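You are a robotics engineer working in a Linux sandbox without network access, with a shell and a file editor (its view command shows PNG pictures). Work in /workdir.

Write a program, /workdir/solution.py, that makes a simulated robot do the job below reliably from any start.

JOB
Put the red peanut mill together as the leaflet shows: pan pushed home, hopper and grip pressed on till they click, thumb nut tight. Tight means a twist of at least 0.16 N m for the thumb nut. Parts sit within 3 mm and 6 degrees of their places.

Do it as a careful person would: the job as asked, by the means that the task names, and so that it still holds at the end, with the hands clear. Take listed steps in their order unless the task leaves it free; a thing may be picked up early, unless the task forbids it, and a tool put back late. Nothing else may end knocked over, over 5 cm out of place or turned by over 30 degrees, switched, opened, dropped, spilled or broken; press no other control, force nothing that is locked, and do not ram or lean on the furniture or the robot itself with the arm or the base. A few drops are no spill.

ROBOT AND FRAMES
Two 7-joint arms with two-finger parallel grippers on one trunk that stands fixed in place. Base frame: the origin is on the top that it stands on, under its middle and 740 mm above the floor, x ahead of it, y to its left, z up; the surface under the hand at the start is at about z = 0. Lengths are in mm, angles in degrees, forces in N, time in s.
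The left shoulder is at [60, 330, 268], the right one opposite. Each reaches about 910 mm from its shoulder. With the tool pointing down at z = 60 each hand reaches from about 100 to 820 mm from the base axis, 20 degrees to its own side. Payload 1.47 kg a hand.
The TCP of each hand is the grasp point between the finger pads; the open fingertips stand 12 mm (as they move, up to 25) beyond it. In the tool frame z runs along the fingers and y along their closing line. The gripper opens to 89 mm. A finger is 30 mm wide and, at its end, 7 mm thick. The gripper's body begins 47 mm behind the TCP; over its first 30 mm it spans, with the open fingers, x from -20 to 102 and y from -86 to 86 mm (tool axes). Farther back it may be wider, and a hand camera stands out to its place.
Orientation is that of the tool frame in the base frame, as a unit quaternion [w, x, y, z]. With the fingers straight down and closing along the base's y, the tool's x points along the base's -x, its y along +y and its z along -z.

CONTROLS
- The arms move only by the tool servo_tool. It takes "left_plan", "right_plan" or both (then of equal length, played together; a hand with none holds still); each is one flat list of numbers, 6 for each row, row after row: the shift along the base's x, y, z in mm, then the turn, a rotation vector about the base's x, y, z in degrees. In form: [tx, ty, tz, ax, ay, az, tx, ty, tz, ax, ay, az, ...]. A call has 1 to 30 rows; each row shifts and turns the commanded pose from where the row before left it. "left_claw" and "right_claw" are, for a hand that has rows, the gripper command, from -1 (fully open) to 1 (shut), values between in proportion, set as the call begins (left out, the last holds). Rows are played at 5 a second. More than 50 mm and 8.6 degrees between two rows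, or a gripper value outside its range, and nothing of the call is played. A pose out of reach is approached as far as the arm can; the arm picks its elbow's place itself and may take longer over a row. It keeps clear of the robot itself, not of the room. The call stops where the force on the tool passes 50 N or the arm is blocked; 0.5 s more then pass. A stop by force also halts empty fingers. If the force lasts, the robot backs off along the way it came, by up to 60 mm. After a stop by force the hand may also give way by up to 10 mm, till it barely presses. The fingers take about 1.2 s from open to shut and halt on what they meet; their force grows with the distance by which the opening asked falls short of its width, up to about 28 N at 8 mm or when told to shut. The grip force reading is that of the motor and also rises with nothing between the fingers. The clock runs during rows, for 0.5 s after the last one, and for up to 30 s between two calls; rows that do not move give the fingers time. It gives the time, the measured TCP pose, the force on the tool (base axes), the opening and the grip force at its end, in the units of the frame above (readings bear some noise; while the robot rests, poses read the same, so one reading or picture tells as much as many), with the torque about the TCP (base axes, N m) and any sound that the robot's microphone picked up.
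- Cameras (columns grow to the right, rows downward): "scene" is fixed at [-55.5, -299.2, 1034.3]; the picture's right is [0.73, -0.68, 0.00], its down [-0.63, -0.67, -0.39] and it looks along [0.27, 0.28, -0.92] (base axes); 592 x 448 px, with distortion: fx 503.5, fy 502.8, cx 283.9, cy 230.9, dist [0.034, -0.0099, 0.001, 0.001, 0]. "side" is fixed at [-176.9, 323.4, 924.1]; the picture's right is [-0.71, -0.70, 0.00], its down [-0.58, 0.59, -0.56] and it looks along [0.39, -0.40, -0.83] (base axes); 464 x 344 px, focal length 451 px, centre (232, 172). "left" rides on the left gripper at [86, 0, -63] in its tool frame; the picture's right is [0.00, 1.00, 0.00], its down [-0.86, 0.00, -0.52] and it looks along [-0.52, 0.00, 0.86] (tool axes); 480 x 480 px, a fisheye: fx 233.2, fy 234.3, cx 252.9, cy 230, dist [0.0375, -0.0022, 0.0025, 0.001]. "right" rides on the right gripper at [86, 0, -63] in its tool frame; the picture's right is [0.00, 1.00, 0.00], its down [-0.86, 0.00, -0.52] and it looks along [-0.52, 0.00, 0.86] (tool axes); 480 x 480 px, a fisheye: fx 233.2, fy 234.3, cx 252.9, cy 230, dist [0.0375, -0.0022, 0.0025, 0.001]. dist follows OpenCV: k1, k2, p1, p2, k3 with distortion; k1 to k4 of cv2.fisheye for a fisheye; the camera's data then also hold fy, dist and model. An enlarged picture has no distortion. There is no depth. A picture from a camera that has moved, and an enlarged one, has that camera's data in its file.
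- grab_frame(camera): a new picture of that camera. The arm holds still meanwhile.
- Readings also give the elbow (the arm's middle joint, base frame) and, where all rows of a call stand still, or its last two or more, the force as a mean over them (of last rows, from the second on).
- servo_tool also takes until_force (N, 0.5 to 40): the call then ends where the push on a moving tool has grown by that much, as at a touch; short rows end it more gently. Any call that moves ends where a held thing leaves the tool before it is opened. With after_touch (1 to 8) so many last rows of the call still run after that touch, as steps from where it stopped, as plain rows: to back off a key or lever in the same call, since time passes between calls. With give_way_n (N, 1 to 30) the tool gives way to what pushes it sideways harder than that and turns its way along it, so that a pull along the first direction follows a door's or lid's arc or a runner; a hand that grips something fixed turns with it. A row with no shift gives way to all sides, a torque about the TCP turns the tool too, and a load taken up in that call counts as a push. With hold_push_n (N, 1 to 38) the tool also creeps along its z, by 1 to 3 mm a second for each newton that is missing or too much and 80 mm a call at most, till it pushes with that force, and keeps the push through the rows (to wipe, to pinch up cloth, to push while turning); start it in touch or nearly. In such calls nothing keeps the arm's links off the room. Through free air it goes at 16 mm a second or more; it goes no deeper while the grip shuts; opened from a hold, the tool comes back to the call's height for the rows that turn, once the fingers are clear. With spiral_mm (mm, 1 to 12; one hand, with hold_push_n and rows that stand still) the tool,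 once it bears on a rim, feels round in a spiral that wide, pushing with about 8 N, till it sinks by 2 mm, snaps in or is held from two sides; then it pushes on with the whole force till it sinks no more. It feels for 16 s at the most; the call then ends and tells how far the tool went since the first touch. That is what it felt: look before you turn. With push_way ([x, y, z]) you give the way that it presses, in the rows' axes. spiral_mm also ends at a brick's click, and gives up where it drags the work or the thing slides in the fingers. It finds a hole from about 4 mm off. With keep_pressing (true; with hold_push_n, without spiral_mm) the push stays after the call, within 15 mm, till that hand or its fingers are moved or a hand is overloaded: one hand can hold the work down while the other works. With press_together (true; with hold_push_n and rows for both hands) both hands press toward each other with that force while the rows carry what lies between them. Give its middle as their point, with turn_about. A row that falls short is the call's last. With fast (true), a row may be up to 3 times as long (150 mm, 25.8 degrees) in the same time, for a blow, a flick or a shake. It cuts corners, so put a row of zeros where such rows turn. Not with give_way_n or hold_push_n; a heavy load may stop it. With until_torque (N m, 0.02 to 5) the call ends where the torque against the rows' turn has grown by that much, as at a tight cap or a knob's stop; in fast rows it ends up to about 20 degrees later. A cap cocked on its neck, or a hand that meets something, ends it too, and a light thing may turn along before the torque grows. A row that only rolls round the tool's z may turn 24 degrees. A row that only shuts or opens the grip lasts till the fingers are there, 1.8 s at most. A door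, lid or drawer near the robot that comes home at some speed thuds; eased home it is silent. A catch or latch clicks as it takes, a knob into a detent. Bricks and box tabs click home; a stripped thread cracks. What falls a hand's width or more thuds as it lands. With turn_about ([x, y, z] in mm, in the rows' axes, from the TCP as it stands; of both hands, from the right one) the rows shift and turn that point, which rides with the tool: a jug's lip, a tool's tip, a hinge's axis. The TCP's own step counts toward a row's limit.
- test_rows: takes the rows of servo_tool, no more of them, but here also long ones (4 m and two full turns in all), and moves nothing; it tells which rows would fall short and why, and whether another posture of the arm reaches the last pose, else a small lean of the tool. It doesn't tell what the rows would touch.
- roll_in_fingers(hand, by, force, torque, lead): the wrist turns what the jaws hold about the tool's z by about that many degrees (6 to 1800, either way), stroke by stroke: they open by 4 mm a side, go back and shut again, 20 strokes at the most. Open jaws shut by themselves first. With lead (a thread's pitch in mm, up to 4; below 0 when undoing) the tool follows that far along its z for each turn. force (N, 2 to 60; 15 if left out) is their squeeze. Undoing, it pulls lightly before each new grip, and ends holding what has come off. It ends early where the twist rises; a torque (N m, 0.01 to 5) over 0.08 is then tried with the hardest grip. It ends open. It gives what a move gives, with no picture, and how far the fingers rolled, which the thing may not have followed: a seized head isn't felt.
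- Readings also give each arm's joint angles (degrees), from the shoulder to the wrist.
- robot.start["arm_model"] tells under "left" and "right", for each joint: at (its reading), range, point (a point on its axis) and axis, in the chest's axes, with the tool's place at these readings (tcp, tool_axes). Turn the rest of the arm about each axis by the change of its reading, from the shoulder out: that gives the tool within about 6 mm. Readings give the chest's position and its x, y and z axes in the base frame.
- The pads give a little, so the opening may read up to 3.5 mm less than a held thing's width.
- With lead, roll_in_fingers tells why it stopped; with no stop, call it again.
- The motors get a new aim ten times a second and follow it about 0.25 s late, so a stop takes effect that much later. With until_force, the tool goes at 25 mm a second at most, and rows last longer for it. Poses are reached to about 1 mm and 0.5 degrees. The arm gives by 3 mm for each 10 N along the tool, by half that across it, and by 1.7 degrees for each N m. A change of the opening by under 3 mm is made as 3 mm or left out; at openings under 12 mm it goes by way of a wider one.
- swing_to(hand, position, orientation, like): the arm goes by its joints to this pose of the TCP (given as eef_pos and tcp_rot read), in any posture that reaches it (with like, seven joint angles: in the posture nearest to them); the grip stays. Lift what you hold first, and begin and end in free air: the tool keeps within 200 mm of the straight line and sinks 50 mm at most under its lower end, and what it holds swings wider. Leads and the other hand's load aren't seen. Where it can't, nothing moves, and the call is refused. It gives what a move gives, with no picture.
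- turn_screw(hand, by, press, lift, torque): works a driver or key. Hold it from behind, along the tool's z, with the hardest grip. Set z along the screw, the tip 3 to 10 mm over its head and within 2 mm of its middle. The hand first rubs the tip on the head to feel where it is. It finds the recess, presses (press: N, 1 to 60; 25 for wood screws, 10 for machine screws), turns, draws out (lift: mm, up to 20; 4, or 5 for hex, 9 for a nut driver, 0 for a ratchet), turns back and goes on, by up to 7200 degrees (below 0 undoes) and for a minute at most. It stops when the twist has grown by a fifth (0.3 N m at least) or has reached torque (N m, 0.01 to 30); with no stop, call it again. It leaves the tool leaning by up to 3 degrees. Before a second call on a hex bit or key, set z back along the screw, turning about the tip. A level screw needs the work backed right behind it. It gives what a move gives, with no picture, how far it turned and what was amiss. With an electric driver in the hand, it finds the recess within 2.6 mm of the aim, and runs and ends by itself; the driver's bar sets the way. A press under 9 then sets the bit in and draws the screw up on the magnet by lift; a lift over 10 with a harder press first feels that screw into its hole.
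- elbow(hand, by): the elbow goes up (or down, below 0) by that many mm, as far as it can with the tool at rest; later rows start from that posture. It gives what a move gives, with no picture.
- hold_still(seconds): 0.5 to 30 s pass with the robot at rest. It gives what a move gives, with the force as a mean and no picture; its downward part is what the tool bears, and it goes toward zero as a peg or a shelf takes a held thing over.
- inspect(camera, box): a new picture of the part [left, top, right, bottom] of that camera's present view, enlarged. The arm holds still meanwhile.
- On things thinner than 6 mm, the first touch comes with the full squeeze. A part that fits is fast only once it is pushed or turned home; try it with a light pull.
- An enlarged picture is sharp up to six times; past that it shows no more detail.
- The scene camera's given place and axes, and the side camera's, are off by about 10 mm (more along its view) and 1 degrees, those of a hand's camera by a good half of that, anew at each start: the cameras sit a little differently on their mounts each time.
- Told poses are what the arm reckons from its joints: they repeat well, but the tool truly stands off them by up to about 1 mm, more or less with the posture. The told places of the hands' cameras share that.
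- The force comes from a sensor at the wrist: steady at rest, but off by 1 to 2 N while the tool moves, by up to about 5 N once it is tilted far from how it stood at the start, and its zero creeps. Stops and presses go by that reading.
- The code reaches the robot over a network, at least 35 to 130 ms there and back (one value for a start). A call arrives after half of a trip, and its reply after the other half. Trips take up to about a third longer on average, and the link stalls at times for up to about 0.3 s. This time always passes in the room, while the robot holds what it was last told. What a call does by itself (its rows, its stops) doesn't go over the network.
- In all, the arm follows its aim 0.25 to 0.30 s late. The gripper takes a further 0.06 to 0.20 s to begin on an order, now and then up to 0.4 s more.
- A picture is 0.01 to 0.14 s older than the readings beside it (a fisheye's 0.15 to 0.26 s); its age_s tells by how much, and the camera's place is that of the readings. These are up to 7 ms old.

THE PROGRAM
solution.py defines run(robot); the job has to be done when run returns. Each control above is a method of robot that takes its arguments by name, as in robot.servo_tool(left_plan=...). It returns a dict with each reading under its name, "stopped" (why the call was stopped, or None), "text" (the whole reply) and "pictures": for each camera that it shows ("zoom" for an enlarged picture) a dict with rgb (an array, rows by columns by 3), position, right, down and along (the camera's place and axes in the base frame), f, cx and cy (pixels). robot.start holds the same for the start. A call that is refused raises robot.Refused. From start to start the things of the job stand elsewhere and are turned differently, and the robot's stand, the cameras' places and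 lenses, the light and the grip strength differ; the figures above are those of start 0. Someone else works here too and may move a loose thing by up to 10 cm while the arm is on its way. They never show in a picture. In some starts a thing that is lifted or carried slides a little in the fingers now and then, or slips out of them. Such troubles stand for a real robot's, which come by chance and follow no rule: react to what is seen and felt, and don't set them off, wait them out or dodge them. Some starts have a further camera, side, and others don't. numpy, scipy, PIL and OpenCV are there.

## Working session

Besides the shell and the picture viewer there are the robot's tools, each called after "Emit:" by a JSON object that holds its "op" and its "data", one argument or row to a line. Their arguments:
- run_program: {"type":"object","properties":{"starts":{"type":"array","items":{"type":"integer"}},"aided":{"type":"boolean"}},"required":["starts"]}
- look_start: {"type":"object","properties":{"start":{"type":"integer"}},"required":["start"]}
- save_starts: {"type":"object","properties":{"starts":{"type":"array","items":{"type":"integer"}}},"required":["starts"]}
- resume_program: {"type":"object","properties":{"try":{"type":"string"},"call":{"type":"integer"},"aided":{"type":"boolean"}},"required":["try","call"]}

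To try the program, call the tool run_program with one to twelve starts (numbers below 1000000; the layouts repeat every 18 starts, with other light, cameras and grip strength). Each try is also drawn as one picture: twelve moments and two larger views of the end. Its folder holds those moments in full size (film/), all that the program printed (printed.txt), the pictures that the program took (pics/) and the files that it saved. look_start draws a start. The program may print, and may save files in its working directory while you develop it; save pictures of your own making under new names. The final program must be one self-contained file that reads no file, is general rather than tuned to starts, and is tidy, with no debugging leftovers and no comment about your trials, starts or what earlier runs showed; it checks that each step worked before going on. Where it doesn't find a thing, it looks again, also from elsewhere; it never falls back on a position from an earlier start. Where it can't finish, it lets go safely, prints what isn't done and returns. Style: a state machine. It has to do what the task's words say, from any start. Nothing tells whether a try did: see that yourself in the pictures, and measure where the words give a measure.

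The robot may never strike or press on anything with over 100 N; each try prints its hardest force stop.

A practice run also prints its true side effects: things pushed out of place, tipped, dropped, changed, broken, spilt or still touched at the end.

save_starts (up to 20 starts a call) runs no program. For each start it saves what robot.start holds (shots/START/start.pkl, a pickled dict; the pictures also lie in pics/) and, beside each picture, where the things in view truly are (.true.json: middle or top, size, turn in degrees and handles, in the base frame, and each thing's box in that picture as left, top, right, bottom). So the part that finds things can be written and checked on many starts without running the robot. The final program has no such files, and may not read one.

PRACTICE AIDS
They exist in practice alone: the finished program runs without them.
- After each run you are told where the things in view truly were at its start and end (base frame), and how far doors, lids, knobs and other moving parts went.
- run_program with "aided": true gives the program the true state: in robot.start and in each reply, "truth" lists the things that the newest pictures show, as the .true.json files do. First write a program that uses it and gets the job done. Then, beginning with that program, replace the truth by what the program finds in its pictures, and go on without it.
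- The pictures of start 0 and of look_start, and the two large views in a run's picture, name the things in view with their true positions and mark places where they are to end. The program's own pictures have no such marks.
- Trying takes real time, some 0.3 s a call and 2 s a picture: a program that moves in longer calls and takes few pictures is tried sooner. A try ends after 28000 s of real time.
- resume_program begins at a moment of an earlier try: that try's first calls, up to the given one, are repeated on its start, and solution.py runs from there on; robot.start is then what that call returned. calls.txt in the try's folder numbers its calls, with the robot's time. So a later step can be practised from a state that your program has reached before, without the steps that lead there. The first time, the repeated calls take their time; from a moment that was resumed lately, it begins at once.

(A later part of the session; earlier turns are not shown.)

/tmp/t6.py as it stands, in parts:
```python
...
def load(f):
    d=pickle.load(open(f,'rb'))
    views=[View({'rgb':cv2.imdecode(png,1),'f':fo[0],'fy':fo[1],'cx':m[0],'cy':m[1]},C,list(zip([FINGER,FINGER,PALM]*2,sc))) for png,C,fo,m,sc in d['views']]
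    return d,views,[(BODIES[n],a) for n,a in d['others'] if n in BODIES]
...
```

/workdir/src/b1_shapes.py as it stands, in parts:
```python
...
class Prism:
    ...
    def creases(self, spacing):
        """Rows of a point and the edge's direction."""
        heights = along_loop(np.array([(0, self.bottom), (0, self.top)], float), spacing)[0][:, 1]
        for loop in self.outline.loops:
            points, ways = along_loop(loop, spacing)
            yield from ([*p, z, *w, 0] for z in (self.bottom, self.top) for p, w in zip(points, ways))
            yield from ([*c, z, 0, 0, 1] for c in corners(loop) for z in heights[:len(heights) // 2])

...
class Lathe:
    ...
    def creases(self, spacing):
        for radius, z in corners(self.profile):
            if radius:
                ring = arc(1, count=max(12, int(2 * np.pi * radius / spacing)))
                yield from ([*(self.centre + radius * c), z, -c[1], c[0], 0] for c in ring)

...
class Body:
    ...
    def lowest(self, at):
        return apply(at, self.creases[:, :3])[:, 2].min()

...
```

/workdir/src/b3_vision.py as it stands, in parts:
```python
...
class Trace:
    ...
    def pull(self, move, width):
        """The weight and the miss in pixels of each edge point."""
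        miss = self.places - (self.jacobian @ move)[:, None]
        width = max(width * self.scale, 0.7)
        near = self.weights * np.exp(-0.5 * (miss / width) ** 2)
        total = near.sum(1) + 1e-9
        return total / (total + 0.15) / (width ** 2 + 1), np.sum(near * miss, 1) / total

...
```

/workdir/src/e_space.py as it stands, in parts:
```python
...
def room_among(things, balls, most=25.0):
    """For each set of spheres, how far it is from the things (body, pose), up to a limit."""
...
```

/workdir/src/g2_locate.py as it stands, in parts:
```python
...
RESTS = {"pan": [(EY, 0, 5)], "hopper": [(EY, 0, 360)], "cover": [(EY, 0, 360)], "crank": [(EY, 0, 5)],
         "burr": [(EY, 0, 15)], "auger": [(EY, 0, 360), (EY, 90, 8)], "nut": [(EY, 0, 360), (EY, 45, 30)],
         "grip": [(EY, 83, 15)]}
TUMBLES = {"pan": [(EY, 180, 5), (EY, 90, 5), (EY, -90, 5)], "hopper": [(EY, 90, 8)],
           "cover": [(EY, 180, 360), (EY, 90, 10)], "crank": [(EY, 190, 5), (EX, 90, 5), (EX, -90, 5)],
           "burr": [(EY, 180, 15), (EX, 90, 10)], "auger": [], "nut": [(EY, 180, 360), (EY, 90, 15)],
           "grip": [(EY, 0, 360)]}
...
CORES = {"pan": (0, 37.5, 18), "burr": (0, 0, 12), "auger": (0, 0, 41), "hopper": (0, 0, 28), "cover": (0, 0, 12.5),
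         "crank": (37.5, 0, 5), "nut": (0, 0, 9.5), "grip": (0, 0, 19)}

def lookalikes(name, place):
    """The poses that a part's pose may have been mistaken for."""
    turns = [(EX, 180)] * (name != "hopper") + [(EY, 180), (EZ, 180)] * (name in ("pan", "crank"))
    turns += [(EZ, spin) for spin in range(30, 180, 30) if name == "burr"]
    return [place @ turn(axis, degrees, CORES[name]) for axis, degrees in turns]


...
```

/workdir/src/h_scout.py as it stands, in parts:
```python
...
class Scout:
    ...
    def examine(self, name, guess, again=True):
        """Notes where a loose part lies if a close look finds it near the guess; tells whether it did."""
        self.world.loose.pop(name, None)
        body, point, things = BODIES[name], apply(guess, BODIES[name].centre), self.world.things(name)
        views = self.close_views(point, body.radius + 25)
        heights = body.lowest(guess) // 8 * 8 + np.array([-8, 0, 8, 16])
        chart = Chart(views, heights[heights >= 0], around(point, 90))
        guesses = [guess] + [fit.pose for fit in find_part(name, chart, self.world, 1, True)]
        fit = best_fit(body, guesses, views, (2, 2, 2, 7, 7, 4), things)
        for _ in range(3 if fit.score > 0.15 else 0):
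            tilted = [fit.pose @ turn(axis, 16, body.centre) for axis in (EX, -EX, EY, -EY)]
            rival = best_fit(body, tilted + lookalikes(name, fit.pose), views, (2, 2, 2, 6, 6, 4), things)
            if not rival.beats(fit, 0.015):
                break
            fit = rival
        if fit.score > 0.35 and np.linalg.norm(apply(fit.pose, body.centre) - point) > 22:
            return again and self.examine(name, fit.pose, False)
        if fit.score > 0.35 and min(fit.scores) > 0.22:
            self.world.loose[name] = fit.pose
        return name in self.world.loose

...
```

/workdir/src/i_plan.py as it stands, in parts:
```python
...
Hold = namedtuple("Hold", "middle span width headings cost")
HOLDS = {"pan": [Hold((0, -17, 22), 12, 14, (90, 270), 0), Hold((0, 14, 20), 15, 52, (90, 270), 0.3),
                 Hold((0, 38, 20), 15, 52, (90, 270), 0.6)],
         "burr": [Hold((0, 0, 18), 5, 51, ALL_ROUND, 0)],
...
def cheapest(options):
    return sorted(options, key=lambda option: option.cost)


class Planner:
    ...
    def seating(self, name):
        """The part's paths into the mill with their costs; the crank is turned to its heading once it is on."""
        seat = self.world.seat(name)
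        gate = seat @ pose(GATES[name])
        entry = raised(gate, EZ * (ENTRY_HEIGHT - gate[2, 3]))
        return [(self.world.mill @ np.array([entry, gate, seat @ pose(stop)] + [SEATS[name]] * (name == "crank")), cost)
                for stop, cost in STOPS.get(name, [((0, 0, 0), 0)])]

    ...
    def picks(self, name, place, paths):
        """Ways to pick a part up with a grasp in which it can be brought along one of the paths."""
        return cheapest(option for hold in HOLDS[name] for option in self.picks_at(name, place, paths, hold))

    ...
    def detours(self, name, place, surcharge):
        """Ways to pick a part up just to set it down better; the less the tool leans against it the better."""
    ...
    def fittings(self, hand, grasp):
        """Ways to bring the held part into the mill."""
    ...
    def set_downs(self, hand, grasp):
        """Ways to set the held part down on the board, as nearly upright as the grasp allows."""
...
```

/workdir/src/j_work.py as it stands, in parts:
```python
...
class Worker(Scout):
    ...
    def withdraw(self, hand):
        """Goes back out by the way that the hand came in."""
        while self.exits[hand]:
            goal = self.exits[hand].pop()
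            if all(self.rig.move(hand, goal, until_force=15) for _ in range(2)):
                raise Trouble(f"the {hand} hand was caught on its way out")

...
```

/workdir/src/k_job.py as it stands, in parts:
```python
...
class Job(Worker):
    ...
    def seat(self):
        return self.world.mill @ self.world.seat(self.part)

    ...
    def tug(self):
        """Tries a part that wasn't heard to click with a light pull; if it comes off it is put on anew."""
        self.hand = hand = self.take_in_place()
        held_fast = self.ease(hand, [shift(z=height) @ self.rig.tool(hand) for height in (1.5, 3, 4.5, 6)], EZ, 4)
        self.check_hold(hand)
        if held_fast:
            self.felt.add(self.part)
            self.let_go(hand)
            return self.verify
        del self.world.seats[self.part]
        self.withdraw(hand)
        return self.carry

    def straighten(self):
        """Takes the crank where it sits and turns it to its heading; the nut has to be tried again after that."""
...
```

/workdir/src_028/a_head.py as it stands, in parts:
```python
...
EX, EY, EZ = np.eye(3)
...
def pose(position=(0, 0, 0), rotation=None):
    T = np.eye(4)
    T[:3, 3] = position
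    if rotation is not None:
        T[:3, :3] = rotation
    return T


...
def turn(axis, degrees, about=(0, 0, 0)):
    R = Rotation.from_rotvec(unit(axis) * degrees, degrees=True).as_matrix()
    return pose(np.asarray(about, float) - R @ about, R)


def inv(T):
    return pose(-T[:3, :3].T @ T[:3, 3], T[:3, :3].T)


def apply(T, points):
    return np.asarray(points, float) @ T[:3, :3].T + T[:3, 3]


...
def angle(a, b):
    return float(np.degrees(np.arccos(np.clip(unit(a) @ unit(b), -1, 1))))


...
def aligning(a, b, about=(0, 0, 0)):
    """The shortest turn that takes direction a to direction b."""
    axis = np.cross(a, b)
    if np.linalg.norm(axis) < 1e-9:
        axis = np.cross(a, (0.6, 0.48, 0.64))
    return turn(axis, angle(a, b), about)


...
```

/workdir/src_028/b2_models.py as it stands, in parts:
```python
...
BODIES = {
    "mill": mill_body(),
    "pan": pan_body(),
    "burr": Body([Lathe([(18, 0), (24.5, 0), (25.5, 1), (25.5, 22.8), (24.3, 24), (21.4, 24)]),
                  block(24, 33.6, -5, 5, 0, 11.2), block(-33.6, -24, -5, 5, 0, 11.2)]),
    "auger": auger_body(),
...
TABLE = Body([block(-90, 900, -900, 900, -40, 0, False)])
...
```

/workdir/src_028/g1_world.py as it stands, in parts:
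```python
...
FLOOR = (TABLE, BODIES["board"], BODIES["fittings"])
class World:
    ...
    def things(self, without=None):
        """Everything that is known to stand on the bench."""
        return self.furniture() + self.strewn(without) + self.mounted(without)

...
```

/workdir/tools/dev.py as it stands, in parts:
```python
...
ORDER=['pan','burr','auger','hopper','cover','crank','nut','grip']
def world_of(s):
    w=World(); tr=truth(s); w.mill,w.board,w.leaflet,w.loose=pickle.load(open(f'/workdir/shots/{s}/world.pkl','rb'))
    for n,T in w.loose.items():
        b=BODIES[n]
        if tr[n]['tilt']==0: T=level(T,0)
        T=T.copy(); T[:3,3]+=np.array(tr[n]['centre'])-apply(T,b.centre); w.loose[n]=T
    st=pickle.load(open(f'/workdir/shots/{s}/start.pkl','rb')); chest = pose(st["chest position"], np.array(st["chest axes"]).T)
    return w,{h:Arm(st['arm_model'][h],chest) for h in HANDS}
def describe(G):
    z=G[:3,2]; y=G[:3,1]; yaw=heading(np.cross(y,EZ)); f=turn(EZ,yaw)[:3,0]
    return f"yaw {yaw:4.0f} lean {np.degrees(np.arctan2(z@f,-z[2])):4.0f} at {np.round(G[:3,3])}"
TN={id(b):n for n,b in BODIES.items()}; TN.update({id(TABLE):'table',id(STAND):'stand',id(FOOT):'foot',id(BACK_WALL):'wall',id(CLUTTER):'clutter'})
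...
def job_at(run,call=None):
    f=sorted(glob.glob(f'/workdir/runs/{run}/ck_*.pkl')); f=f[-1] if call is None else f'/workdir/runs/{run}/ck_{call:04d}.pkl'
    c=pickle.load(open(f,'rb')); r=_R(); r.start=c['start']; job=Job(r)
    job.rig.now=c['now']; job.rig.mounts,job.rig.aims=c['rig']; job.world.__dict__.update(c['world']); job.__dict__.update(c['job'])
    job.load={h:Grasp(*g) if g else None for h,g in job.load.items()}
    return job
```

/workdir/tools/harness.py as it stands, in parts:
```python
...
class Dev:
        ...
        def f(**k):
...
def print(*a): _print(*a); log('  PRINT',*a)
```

View /workdir/view/a.png

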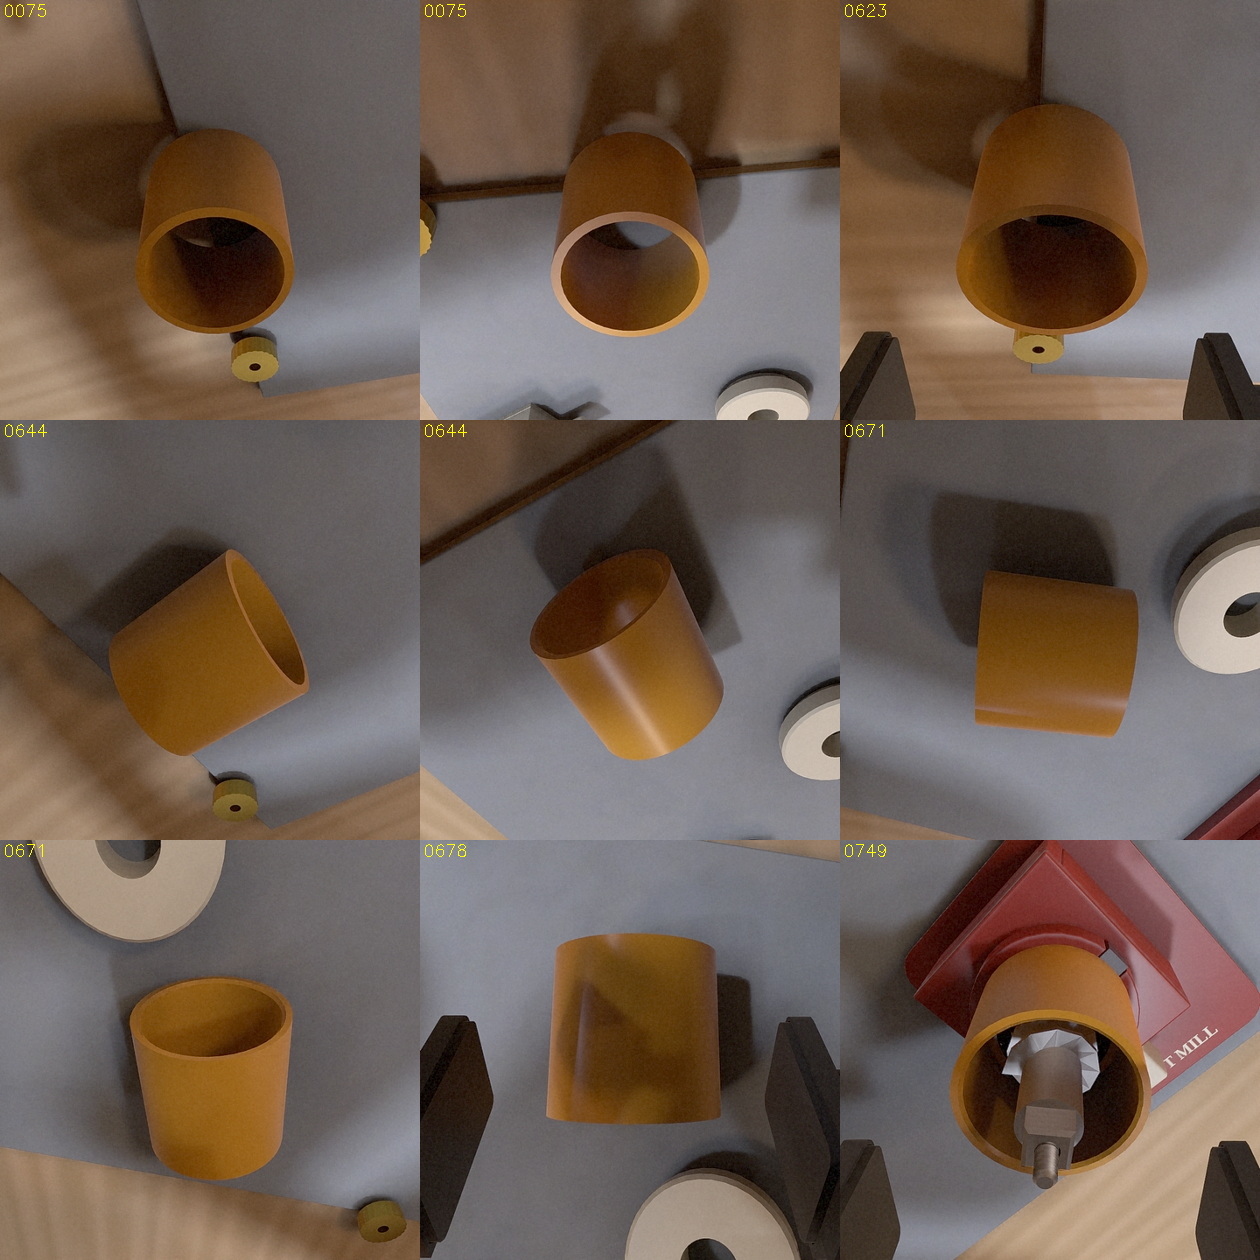

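```bash
cd /workdir && python3 - <<'E'
import re
def sub(f,a,b):
    s=open(f).read(); assert s.count(a)==1,(f,a,s.count(a)); open(f,'w').write(s.replace(a,b))
sub('src/i_plan.py','''                 Hold((0, 38, 20), 15, 52, (90, 270), 0.6)],''','''                 Hold((0, 38, 20), 15, 52, (90, 270), 0.6),
                 Hold((-16, 37.5, 18), 15, 75, (0, 180), 1), Hold((16, 37.5, 18), 15, 75, (0, 180), 1)],''')
sub('src/g2_locate.py','''def lookalikes(name, place):
    """The poses that a part's pose may have been mistaken for."""
    turns = [(EX, 180)] * (name != "hopper") + [(EY, 180), (EZ, 180)] * (name in ("pan", "crank"))''','''def turned_over(name):
    return turn(EX, 180, CORES[name])


def lookalikes(name, place):
    """The poses that a part's pose may have been mistaken for; nothing shows which end of the hopper is which."""
    turns = [(EX, 180)] * (name != "hopper") + [(EY, 180), (EZ, 180)] * (name in ("pan", "crank"))''')
sub('src/h_scout.py','''            self.world.loose[name] = fit.pose
''','''            same_way_up = name != "hopper" or fit.pose[:3, 2] @ guess[:3, 2] > -0.3
            self.world.loose[name] = fit.pose if same_way_up else fit.pose @ turned_over(name)
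''')
sub('src/k_job.py','''        """Tries a part that wasn't heard to click with a light pull; if it comes off it is put on anew."""''','''        """Tries a part that wasn't heard to click with a light pull.

        If it comes off it is put on anew, the hopper with its other end down: only one of its ends clicks.
        """''')
sub('src/k_job.py','''        del self.world.seats[self.part]
        self.withdraw(hand)
''','''        del self.world.seats[self.part]
        if self.part == "hopper":
            self.load[hand] = self.load[hand]._replace(pose=turned_over("hopper") @ self.load[hand].pose)
        self.withdraw(hand)
''')
E
cat > /tmp/t7.py <<'E'
exec(open('/workdir/tools/dev.py').read())
job=job_at('030_start4',148); w=job.world; P=job.planner
def show(os_,n=4):
    for o in os_[:n]:
        d=o.detail
        print('  ',o.hand,round(o.cost,1),(f"w{d.width} "+describe(d.pose)) if isinstance(d,Grasp) else f"tilt {angle(d[2][:3,2],EZ):.0f}",'| world',describe(o.way[-1]))
t=time.time(); a=P.picks('pan',w.loose['pan'],P.seating('pan')); print(len(a),time.time()-t); show(a)
t=time.time(); a=P.detours('pan',w.loose['pan'],3); print(len(a),time.time()-t); show(a)
t=time.time(); b=P.set_downs(a[0].hand,a[0].detail); print(len(b),time.time()-t); show(b)
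E
python3 /tmp/t7.py
```

```text
0 1.377206563949585
21 0.511786699295044
   left 7.5 w75 yaw  180 lean  -45 at [-30.  38.  22.] | world yaw -121 lean   45 at [375. 240.  64.]
   left 7.6 w75 yaw  180 lean  -60 at [-29.  38.  26.] | world yaw -121 lean   30 at [377. 244.  63.]
   left 7.9 w75 yaw  180 lean  -75 at [-28.  38.  21.] | world yaw -121 lean   15 at [375. 240.  62.]
   left 8.0 w75 yaw    0 lean   60 at [-29.  38.  26.] | world yaw   59 lean  -30 at [377. 244.  63.]
93 0.5291876792907715
   left 5.6 tilt 15 | world yaw   45 lean  -30 at [330. 181.  44.]
   left 5.7 tilt 15 | world yaw   30 lean  -30 at [331. 173.  44.]
   left 5.8 tilt 15 | world yaw  -75 lean  -30 at [427.  71.  44.]
   left 5.9 tilt 15 | world yaw   60 lean  -30 at [326. 189.  44.]
```

```bash
cd /workdir && cat > tools/t_chain.py <<'E'
exec(open('/workdir/tools/dev.py').read())
def drop_at(w,n,att,rng,wide):
    b=BODIES[n]; pts=b.creases[::3,:3]; things=[t for t in w.things(n) if t[0] is not TABLE]
    for _ in range(500):
        a=apply(w.loose[n],b.centre)[:2]; m=w.mill[:2,3]; xy=a+(m-a)*rng.uniform(0,1)+rng.normal(size=2)*wide
        R=turn(EZ,rng.uniform(0,360))@att; R=pose(-apply(R,b.centre))@R
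        on=np.all(np.abs(apply(inv(w.board),(*xy,0))[:2])<(310,140))
        T=pose((*xy,8*on-b.lowest(R)))@R
        if room_among(things,np.c_[apply(T,pts)+(0,0,.6),np.zeros(len(pts))][None])[0]>0.2 and xy[0]>20: return T
def chain(w,P,n):
    steps=[]; sd=0
    for _ in range(5):
        place=w.loose[n]; o=P.picks(n,place,P.seating(n))
        o=cheapest(o+P.detours(n,place,3+3*sd))
        if not o: return steps+['NO PICK']
        o=o[0]; del w.loose[n]; f=P.fittings(o.hand,o.detail)
        if f and f[0].cost<=6+3*(sd+1)-3: return steps+[f'in {o.cost:.1f}']
        s=P.set_downs(o.hand,o.detail); sd+=1
        if not s: return steps+['NO SET DOWN']
        T=s[0].detail[2]; tilt=angle(T[:3,2],EZ); steps.append(f'set {tilt:.0f}')
        if tilt<85:
            c=apply(T,BODIES[n].centre); T=aligning(T[:3,2],EZ,c)@T; T[2,3]=8
        w.loose[n]=T
    return steps+['LOOP']
if __name__=='__main__':
  for s in map(int,sys.argv[1:]):
    rng=np.random.default_rng(s)
    for i,n in enumerate(ORDER):
        for ax,tilt,_ in RESTS[n]+TUMBLES[n]+[(EY,180,0)]*(n=='hopper'):
            if (n,tilt)==('nut',45): continue
            w,arms=world_of(s); P=Planner(arms,w)
            for m in ORDER[:i]: w.seats[m]=w.seat(m); del w.loose[m]
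            T=drop_at(w,n,turn(ax,tilt),rng,45); w.loose[n]=T; t=time.time()
            c=apply(T,BODIES[n].centre); near=sorted((room_among([x],np.c_[apply(T,BODIES[n].creases[:,:3]),np.zeros(len(BODIES[n].creases))][None],99)[0],TN.get(id(x[0]),'?')) for x in w.things(n) if x[0] not in FLOOR[:2])[0]
            r=chain(w,P,n)
            print(s,n,'xyz'[int(np.argmax(ax))],tilt,c.round(),f'{near[1]} {near[0]:.0f}',r,f'{time.time()-t:.0f}s',flush=True)
E
(python3 tools/t_chain.py 0 3 8 > /tmp/c0.txt 2>&1 &) ; python3 tools/t_chain.py 1 9 16 > /tmp/c1.txt 2>&1; sleep 20; cat /tmp/c0.txt /tmp/c1.txt | sort -k2,2 -k3,4 -s
```

```text
Still running in the background as job /tmp/bash_jobs.1000/36befa3585d7 (pid 6424).
```

```bash
cd /workdir && cat /tmp/c0.txt /tmp/c1.txt | sort -k2,2 -k3,4 -s | sed 's/\. / /g; s/  */ /g' | awk '{print}' | cut -c1-130
```

```text
0 auger y 0 [ 243 -149 54.] mill 50 ['in 0.9'] 32s
3 auger y 0 [ 305 -164 54.] fittings 47 ['in 1.0'] 30s
8 auger y 0 [ 442 -194 54.] grip 7 ['in 0.8'] 31s
1 auger y 0 [ 330 -152 54.] fittings 14 ['in 1.0'] 32s
9 auger y 0 [263 -73 54.] grip 40 ['in 0.8'] 30s
16 auger y 0 [ 228 -151 54.] fittings 22 ['in 0.9'] 32s
0 auger y 90 [ 156 -199 25.] fittings 34 ['in 3.1'] 14s
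3 auger y 90 [ 326 -169 25.] fittings 16 ['in 2.9'] 11s
8 auger y 90 [319 -68 25.] crank 1 ['in 3.6'] 12s
1 auger y 90 [ 307 -218 25.] fittings 51 ['in 2.8'] 14s
9 auger y 90 [392 -34 25.] mill 6 ['in 2.9'] 10s
16 auger y 90 [ 200 -114 25.] fittings 56 ['in 2.8'] 13s
0 burr x 90 [108 -16 25.] mill 26 ['NO PICK'] 2s
3 burr x 90 [ 274 -174 33.] fittings 31 ['in 6.2'] 3s
8 burr x 90 [265 -95 33.] fittings 6 ['in 4.9'] 3s
1 burr x 90 [274 -65 33.] mill 40 ['in 4.6'] 3s
9 burr x 90 [190 69 33.] mill 51 ['in 3.5'] 3s
16 burr x 90 [ 214 -108 33.] mill 39 ['in 4.1'] 4s
0 burr y 0 [ 165 -118 20.] mill 7 ['in 3.7'] 9s
3 burr y 0 [ 207 -105 20.] grip 48 ['in 3.5'] 9s
8 burr y 0 [242 -0 20.] mill 4 ['in 3.5'] 7s
1 burr y 0 [ 253 -141 20.] fittings 5 ['in 4.0'] 10s
9 burr y 0 [230 52 20.] mill 19 ['in 3.8'] 8s
16 burr y 0 [267 -91 20.] mill 14 ['in 4.1'] 7s
0 burr y 180 [ 200 -142 20.] mill 36 ['set 90', 'in 5.6'] 10s
3 burr y 180 [329 -56 20.] mill 44 ['set 90', 'in 4.0'] 8s
8 burr y 180 [268 -82 20.] fittings 6 ['set 90', 'in 4.6'] 10s
1 burr y 180 [215 -61 20.] mill 42 ['set 90', 'in 5.2'] 10s
9 burr y 180 [214 139 20.] mill 42 ['set 90', 'in 8.6'] 7s
16 burr y 180 [144 -75 12.] stand 79 ['set 90', 'in 4.0'] 8s
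0 cover y 0 [270 83 17.] mill 11 ['in 1.9'] 8s
3 cover y 0 [426 272 17.] leaflet 50 ['in 1.9'] 11s
8 cover y 0 [381 175 17.] mill 16 ['in 1.9'] 11s
1 cover y 0 [324 208 17.] mill 56 ['in 2.1'] 8s
9 cover y 0 [395 235 17.] crank 76 ['in 2.1'] 11s
16 cover y 0 [293 -82 17.] mill 4 ['in 2.0'] 8s
0 cover y 180 [388 26 17.] mill 38 ['set 90', 'in 4.1'] 12s
3 cover y 180 [376 216 17.] mill 53 ['set 90', 'in 4.4'] 17s
8 cover y 180 [470 309 17.] leaflet 27 ['set 90', 'in 4.5'] 13s
1 cover y 180 [400 181 17.] nut 21 ['set 90', 'in 4.4'] 12s
9 cover y 180 [417 169 17.] mill 15 ['set 90', 'in 4.3'] 16s
16 cover y 180 [204 103 17.] mill 14 ['set 90', 'in 4.6'] 15s
0 cover y 90 [381 203 38.] nut 49 ['in 3.6'] 9s
3 cover y 90 [361 192 38.] mill 46 ['in 4.7'] 8s
8 cover y 90 [441 209 38.] mill 66 ['in 4.4'] 8s
1 cover y 90 [306 300 38.] ? 99 ['in 4.3'] 8s
9 cover y 90 [395 196 38.] mill 39 ['in 3.9'] 8s
16 cover y 90 [395 16 38.] mill 1 ['in 3.9'] 5s
0 crank x -90 [ 290 -178 22.] fittings 0 ['NO PICK'] 2s
3 crank x -90 [398 -37 22.] mill 32 ['NO PICK'] 2s
8 crank x -90 [ 372 -101 22.] fittings 10 ['NO PICK'] 2s
1 crank x -90 [ 427 -146 22.] fittings 36 ['NO PICK'] 2s
9 crank x -90 [311 165 22.] mill 13 ['NO PICK'] 2s
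16 crank x -90 [ 299 -129 22.] fittings 17 ['NO PICK'] 2s
0 crank x 90 [ 352 -214 22.] fittings 6 ['NO PICK'] 2s
3 crank x 90 [437 -44 22.] mill 35 ['NO PICK'] 2s
8 crank x 90 [ 344 -105 22.] fittings 23 ['NO PICK'] 2s
1 crank x 90 [ 452 -104 22.] leaflet 30 ['NO PICK'] 2s
9 crank x 90 [303 218 22.] mill 36 ['NO PICK'] 2s
16 crank x 90 [379 -68 22.] mill 13 ['NO PICK'] 3s
0 crank y 0 [ 266 -132 21.] fittings 13 ['in 2.2'] 4s
3 crank y 0 [ 457 -124 21.] leaflet 14 ['in 2.3'] 3s
8 crank y 0 [439 -94 21.] fittings -0 ['in 2.4'] 3s
1 crank y 0 [331 -58 21.] fittings 13 ['in 2.1'] 4s
9 crank y 0 [380 197 21.] mill 34 ['in 2.3'] 3s
16 crank y 0 [415 -40 21.] mill 5 ['in 2.7'] 3s
0 crank y 190 [ 376 -128 14.] fittings 5 ['set 180', 'set 180', 'set 180', 'set 180', 'set 180', 'LOOP'] 20s
3 crank y 190 [335 -33 14.] mill 28 ['set 180', 'set 180', 'set 180', 'set 180', 'set 180', 'LOOP'] 26s
8 crank y 190 [319 -61 14.] mill 10 ['set 180', 'set 180', 'set 180', 'set 180', 'set 180', 'LOOP'] 24s
1 crank y 190 [391 -41 14.] fittings 9 ['set 180', 'set 180', 'set 180', 'set 180', 'set 180', 'LOOP'] 20s
9 crank y 190 [272 181 14.] mill 31 ['set 75', 'in 2.5'] 7s
16 crank y 190 [419 -82 14.] fittings 10 ['set 180', 'set 180', 'set 180', 'set 180', 'set 180', 'LOOP'] 21s
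0 grip y 0 [ 207 -195 27.] fittings 26 ['in 1.8'] 14s
3 grip y 0 [215 -45 27.] mill 77 ['in 1.6'] 16s
8 grip y 0 [ 421 -247 19.] ? 99 ['in 1.6'] 6s
1 grip y 0 [ 312 -158 27.] fittings 37 ['in 1.7'] 14s
9 grip y 0 [255 126 27.] mill 14 ['in 1.9'] 17s
16 grip y 0 [314 -81 27.] mill 23 ['in 1.9'] 17s
0 grip y 83 [ 319 -405 14.] ? 99 ['in 2.8'] 6s
3 grip y 83 [205 81 22.] mill 47 ['in 3.7'] 8s
8 grip y 83 [ 450 -142 22.] leaflet 39 ['in 3.4'] 9s
1 grip y 83 [ 389 -311 14.] ? 99 ['in 3.2'] 7s
9 grip y 83 [249 -45 22.] mill 20 ['in 3.1'] 9s
16 grip y 83 [ 431 -270 22.] fittings 97 ['in 3.2'] 6s
0 hopper y 0 [217 220 36.] foot 98 ['in 1.1'] 19s
3 hopper y 0 [237 278 36.] foot 91 ['in 1.4'] 15s
8 hopper y 0 [294 339 36.] nut 46 ['in 1.4'] 15s
1 hopper y 0 [282 248 36.] cover 40 ['in 1.3'] 20s
9 hopper y 0 [349 198 36.] crank 21 ['in 1.0'] 18s
16 hopper y 0 [360 218 36.] mill 80 ['in 1.1'] 16s
0 hopper y 180 [282 88 36.] mill 17 ['set 90', 'in 2.8'] 17s
3 hopper y 180 [341 197 36.] cover 21 ['set 90', 'in 2.7'] 19s
8 hopper y 180 [295 182 36.] mill 12 ['set 90', 'in 3.1'] 20s
1 hopper y 180 [244 187 36.] mill 29 ['set 90', 'in 3.4'] 18s
9 hopper y 180 [428 193 36.] mill 40 ['set 90', 'in 2.9'] 19s
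16 hopper y 180 [267 183 36.] mill 53 ['set 90', 'in 3.1'] 20s
0 hopper y 90 [219 96 38.] mill 24 ['in 3.0'] 9s
3 hopper y 90 [234 219 38.] mill 50 ['in 3.8'] 10s
8 hopper y 90 [402 374 38.] cover 49 ['in 2.4'] 11s
1 hopper y 90 [311 182 38.] mill 21 ['in 3.4'] 11s
9 hopper y 90 [407 223 38.] cover 56 ['in 2.7'] 9s
16 hopper y 90 [310 203 38.] mill 64 ['in 2.4'] 11s
0 nut y 0 [350 112 16.] mill 64 ['in 1.4'] 7s
3 nut y 0 [356 328 8.] ? 99 ['in 3.4'] 4s
8 nut y 0 [257 348 16.] ? 99 ['set 0', 'in 1.6'] 11s
1 nut y 0 [447 201 16.] leaflet 59 ['in 1.4'] 6s
9 nut y 0 [281 278 16.] ? 99 ['in 1.9'] 6s
16 nut y 0 [446 335 16.] ? 99 ['in 1.4'] 6s
0 nut y 180 [358 23 16.] mill 24 ['set 180', 'set 180', 'set 180', 'set 180', 'set 180', 'LOOP'] 22s
3 nut y 180 [316 181 16.] mill 22 ['set 180', 'set 180', 'set 180', 'set 180', 'set 180', 'LOOP'] 22s
8 nut y 180 [387 190 16.] mill 48 ['set 180', 'set 180', 'set 180', 'set 180', 'set 180', 'LOOP'] 22s
1 nut y 180 [386 148 16.] mill 26 ['set 180', 'set 180', 'set 180', 'set 180', 'set 180', 'LOOP'] 22s
9 nut y 180 [346 221 16.] mill 74 ['set 180', 'set 180', 'set 180', 'set 180', 'set 180', 'LOOP'] 21s
16 nut y 180 [414 250 16.] leaflet 87 ['set 180', 'set 180', 'set 180', 'set 180', 'set 180', 'LOOP'] 20s
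0 nut y 90 [351 42 21.] mill 20 ['set 45', 'in 1.6'] 9s
3 nut y 90 [349 247 21.] mill 93 ['set 45', 'in 1.5'] 11s
8 nut y 90 [260 237 21.] mill 92 ['set 45', 'in 1.6'] 10s
1 nut y 90 [367 156 21.] mill 26 ['set 45', 'in 1.6'] 8s
9 nut y 90 [291 163 21.] mill 12 ['set 90', 'set 90', 'set 90', 'set 90', 'set 90', 'LOOP'] 16s
16 nut y 90 [459 363 13.] ? 99 ['set 90', 'set 90', 'set 90', 'set 90', 'set 90', 'LOOP'] 16s
0 pan y -90 [195 111 34.] mill 21 ['set 30', 'in 2.7'] 6s
3 pan y -90 [288 178 34.] hopper 4 ['set 15', 'in 2.4'] 6s
8 pan y -90 [254 71 34.] mill 1 ['set 15', 'in 3.5'] 6s
1 pan y -90 [247 173 34.] mill 19 ['set 15', 'in 1.8'] 7s
9 pan y -90 [209 151 34.] burr 16 ['set 15', 'in 2.0'] 6s
16 pan y -90 [320 174 34.] hopper 10 ['set 15', 'in 1.7'] 7s
0 pan y 0 [257 73 26.] mill 1 ['in 2.9'] 2s
3 pan y 0 [204 116 26.] mill 49 ['in 2.8'] 4s
8 pan y 0 [226 -21 26.] burr 19 ['in 1.8'] 4s
1 pan y 0 [273 275 26.] hopper 11 ['in 3.7'] 2s
9 pan y 0 [121 94 18.] burr 39 ['in 2.1'] 3s
16 pan y 0 [272 179 26.] hopper 19 ['in 2.3'] 4s
0 pan y 180 [205 132 26.] mill 38 ['set 90', 'set 0', 'in 2.9'] 9s
3 pan y 180 [337 182 26.] cover 4 ['set 90', 'set 0', 'in 2.5'] 9s
8 pan y 180 [252 137 26.] mill 9 ['set 90', 'in 6.2'] 7s
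1 pan y 180 [382 123 26.] mill 1 ['set 180', 'set 60', 'in 2.3'] 8s
9 pan y 180 [201 178 26.] crank 17 ['set 90', 'in 9.7'] 6s
16 pan y 180 [263 150 26.] mill 9 ['set 60', 'in 2.1'] 7s
0 pan y 90 [181 151 34.] hopper 47 ['set 30', 'in 3.0'] 6s
3 pan y 90 [210 184 34.] mill 33 ['set 15', 'in 2.4'] 7s
8 pan y 90 [226 176 34.] mill 30 ['set 30', 'in 1.8'] 7s
1 pan y 90 [269 157 34.] mill 2 ['set 15', 'in 2.2'] 6s
9 pan y 90 [244 105 34.] mill 3 ['set 15', 'in 2.0'] 7s
16 pan y 90 [382 169 34.] hopper 43 ['set 15', 'in 2.8'] 5s
```

```bash
cd /workdir && for f in runs/02[0-9]_*/log.txt runs/030*/log.txt; do n=$(grep -c " pick (sim" $f); echo "$f picks $n: $(grep -B3 -E "isn't in the|left the tool|shifted in" $f | grep -v DROP | grep -E "PRINT" | sed 's/  PRINT //' | cut -c1-45 | tr '\n' '|')" | cut -c1-330; done 2>/dev/null; grep -h "left the tool" runs/02*/log.txt | cut -c1-220 | grep -v PRINT
```

```text
runs/023_start1/log.txt picks 2: 
runs/023_start4/log.txt picks 4: 
runs/024_start1/log.txt picks 2: 
runs/025_start3/log.txt picks 8: grip, insert: it has shifted in the fingers|
runs/025_start8/log.txt picks 6: 
runs/026_start26/log.txt picks 16: burr, pick: the burr isn't in the right hand|burr, pick: the burr isn't in the right hand|crank, carry: it has shifted in the fingers|
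runs/026_start27/log.txt picks 9: 
runs/026_start33/log.txt picks 9: nut, carry: it has shifted in the fingers|
runs/026_start34/log.txt picks 10: 
runs/028_start19/log.txt picks 8: pan, carry: it has shifted in the fingers|
runs/028_start26/log.txt picks 12: crank, pick: the crank isn't in the right han|crank, pick: the crank isn't in the left hand|grip, carry: it has shifted in the fingers|
runs/028_start30/log.txt picks 11: burr, pick: the burr isn't in the right hand|burr, pick: the burr isn't in the right hand|crank, carry: the left arm was held up: stopp|
runs/028_start34/log.txt picks 12: pan, carry: it has shifted in the fingers|
runs/030_start13/log.txt picks 17: pan, pick: the pan isn't in the right hand|pan, pick: the pan isn't in the right hand|pan, carry: the pan isn't in the right hand|pan, pick: the pan isn't in the right hand|pan, carry: the right arm's swing was cut sho|burr, pick: the burr isn't in the right hand|burr, pick: the burr isn't in t
runs/030_start4/log.txt picks 10: pan, pick: the pan isn't in the right hand|
   > 281 l ['stopped in row 2 (left hand): the held thing left the tool; the commanded pose is now the measured one'] p [298.4, 32.7, 165.6] F [0.4, -0.3, 0.2] w 48.5
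   > 297 l ['stopped in row 2 (left hand): the held thing left the tool; the commanded pose is now the measured one'] p [297.6, 32.7, 164.5] F [0.4, -0.3, 0.3] w 48.5
   > 314 l ['stopped in row 2 (left hand): the held thing left the tool; the commanded pose is now the measured one'] p [297.5, 33.8, 164.2] F [0.5, -0.1, 0.4] w 48.5
   > 331 l ['stopped in row 2 (left hand): the held thing left the tool; the commanded pose is now the measured one'] p [297.2, 33.3, 164.1] F [0.4, -0.2, 0.7] w 48.1
   > 346 l ['stopped in row 2 (left hand): the held thing left the tool; the commanded pose is now the measured one'] p [297.8, 32.8, 164.4] F [0.5, 0.1, 0.6] w 45.9
   > 363 l ['stopped in row 2 (left hand): the held thing left the tool; the commanded pose is now the measured one'] p [297.7, 33.4, 163.3] F [0.5, -0.3, 0.4] w 50.7
   > 380 l ['stopped in row 2 (left hand): the held thing left the tool; the commanded pose is now the measured one'] p [297.4, 33.2, 163.6] F [0.6, -0.3, 0.6] w 48.5
   > 331 l ['stopped in row 1 (left hand): the held thing left the tool'] p [330.2, 79.9, 164.2] F [0.2, 0.0, 0.6] w 45.6
   > 320 l ['stopped in row 1 (left hand): the held thing left the tool'] p [339.4, 41.7, 162.7] F [0.1, -0.2, -0.2] w 46.0
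   > 184 r ['heard: thud', 'stopped in row 3 (right hand): the held thing left the tool'] p [190.9, -97.0, 146.1] F [0.8, 0.4, -0.1] w 30.4
   > 207 r ['stopped in row 3 (right hand): the held thing left the tool'] p [185.9, -94.7, 86.6] F [0.4, -0.2, -0.2] w 28.0
   > 363 l ['stopped in row 1 (left hand): the held thing left the tool'] p [339.3, 41.8, 163.4] F [0.0, -0.1, 0.2] w 46.4
   > 316 l ['head pan, tilt: [5.8, 62.4]', 'stopped in row 1 (left hand): the held thing left the tool'] p [337.4, 80.6, 164.9] F [-0.7, -0.6, 0.4] w 45.8
   > 303 l ['stopped in row 1 (left hand): the held thing left the tool'] p [317.4, 84.4, 164.0] F [0.5, 0.4, -0.1] w 45.5
   > 307 l ['stopped in row 1 (left hand): the held thing left the tool'] p [298.7, 64.9, 163.7] F [0.0, -0.1, -1.0] w 46.4
   > 336 l ['stopped in row 1 (left hand): the held thing left the tool'] p [339.0, 40.9, 162.5] F [-0.1, -0.3, -0.1] w 45.6
   > 403 r ['heard: thud', 'stopped in row 4 (right hand): the held thing left the tool'] p [431.2, -93.5, 152.7] F [0.4, 0.4, 0.2] w 0.0
   > 451 l ['stopped in row 2 (left hand): the held thing left the tool'] p [458.5, -75.1, 61.9] F [-0.2, -0.2, 0.2] w 0.0
   > 210 r ['heard: thud', 'stopped in row 4 (right hand): the held thing left the tool'] p [350.1, -444.0, 173.9] F [-0.3, -0.2, 0.5] w 35.5
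   > 234 r ['stopped in row 1 (right hand): the held thing left the tool'] p [400.5, -457.0, 109.3] F [-1.3, -0.2, 0.9] w 30.4
   > 403 l ['stopped in row 1 (left hand): the held thing left the tool'] p [245.8, -111.4, 163.7] F [0.7, 0.8, 0.0] w 43.5
   > 474 swing_to ['heard: thud', 'stopped (left hand): the held thing left the tool; the commanded pose is now the measured one']
```

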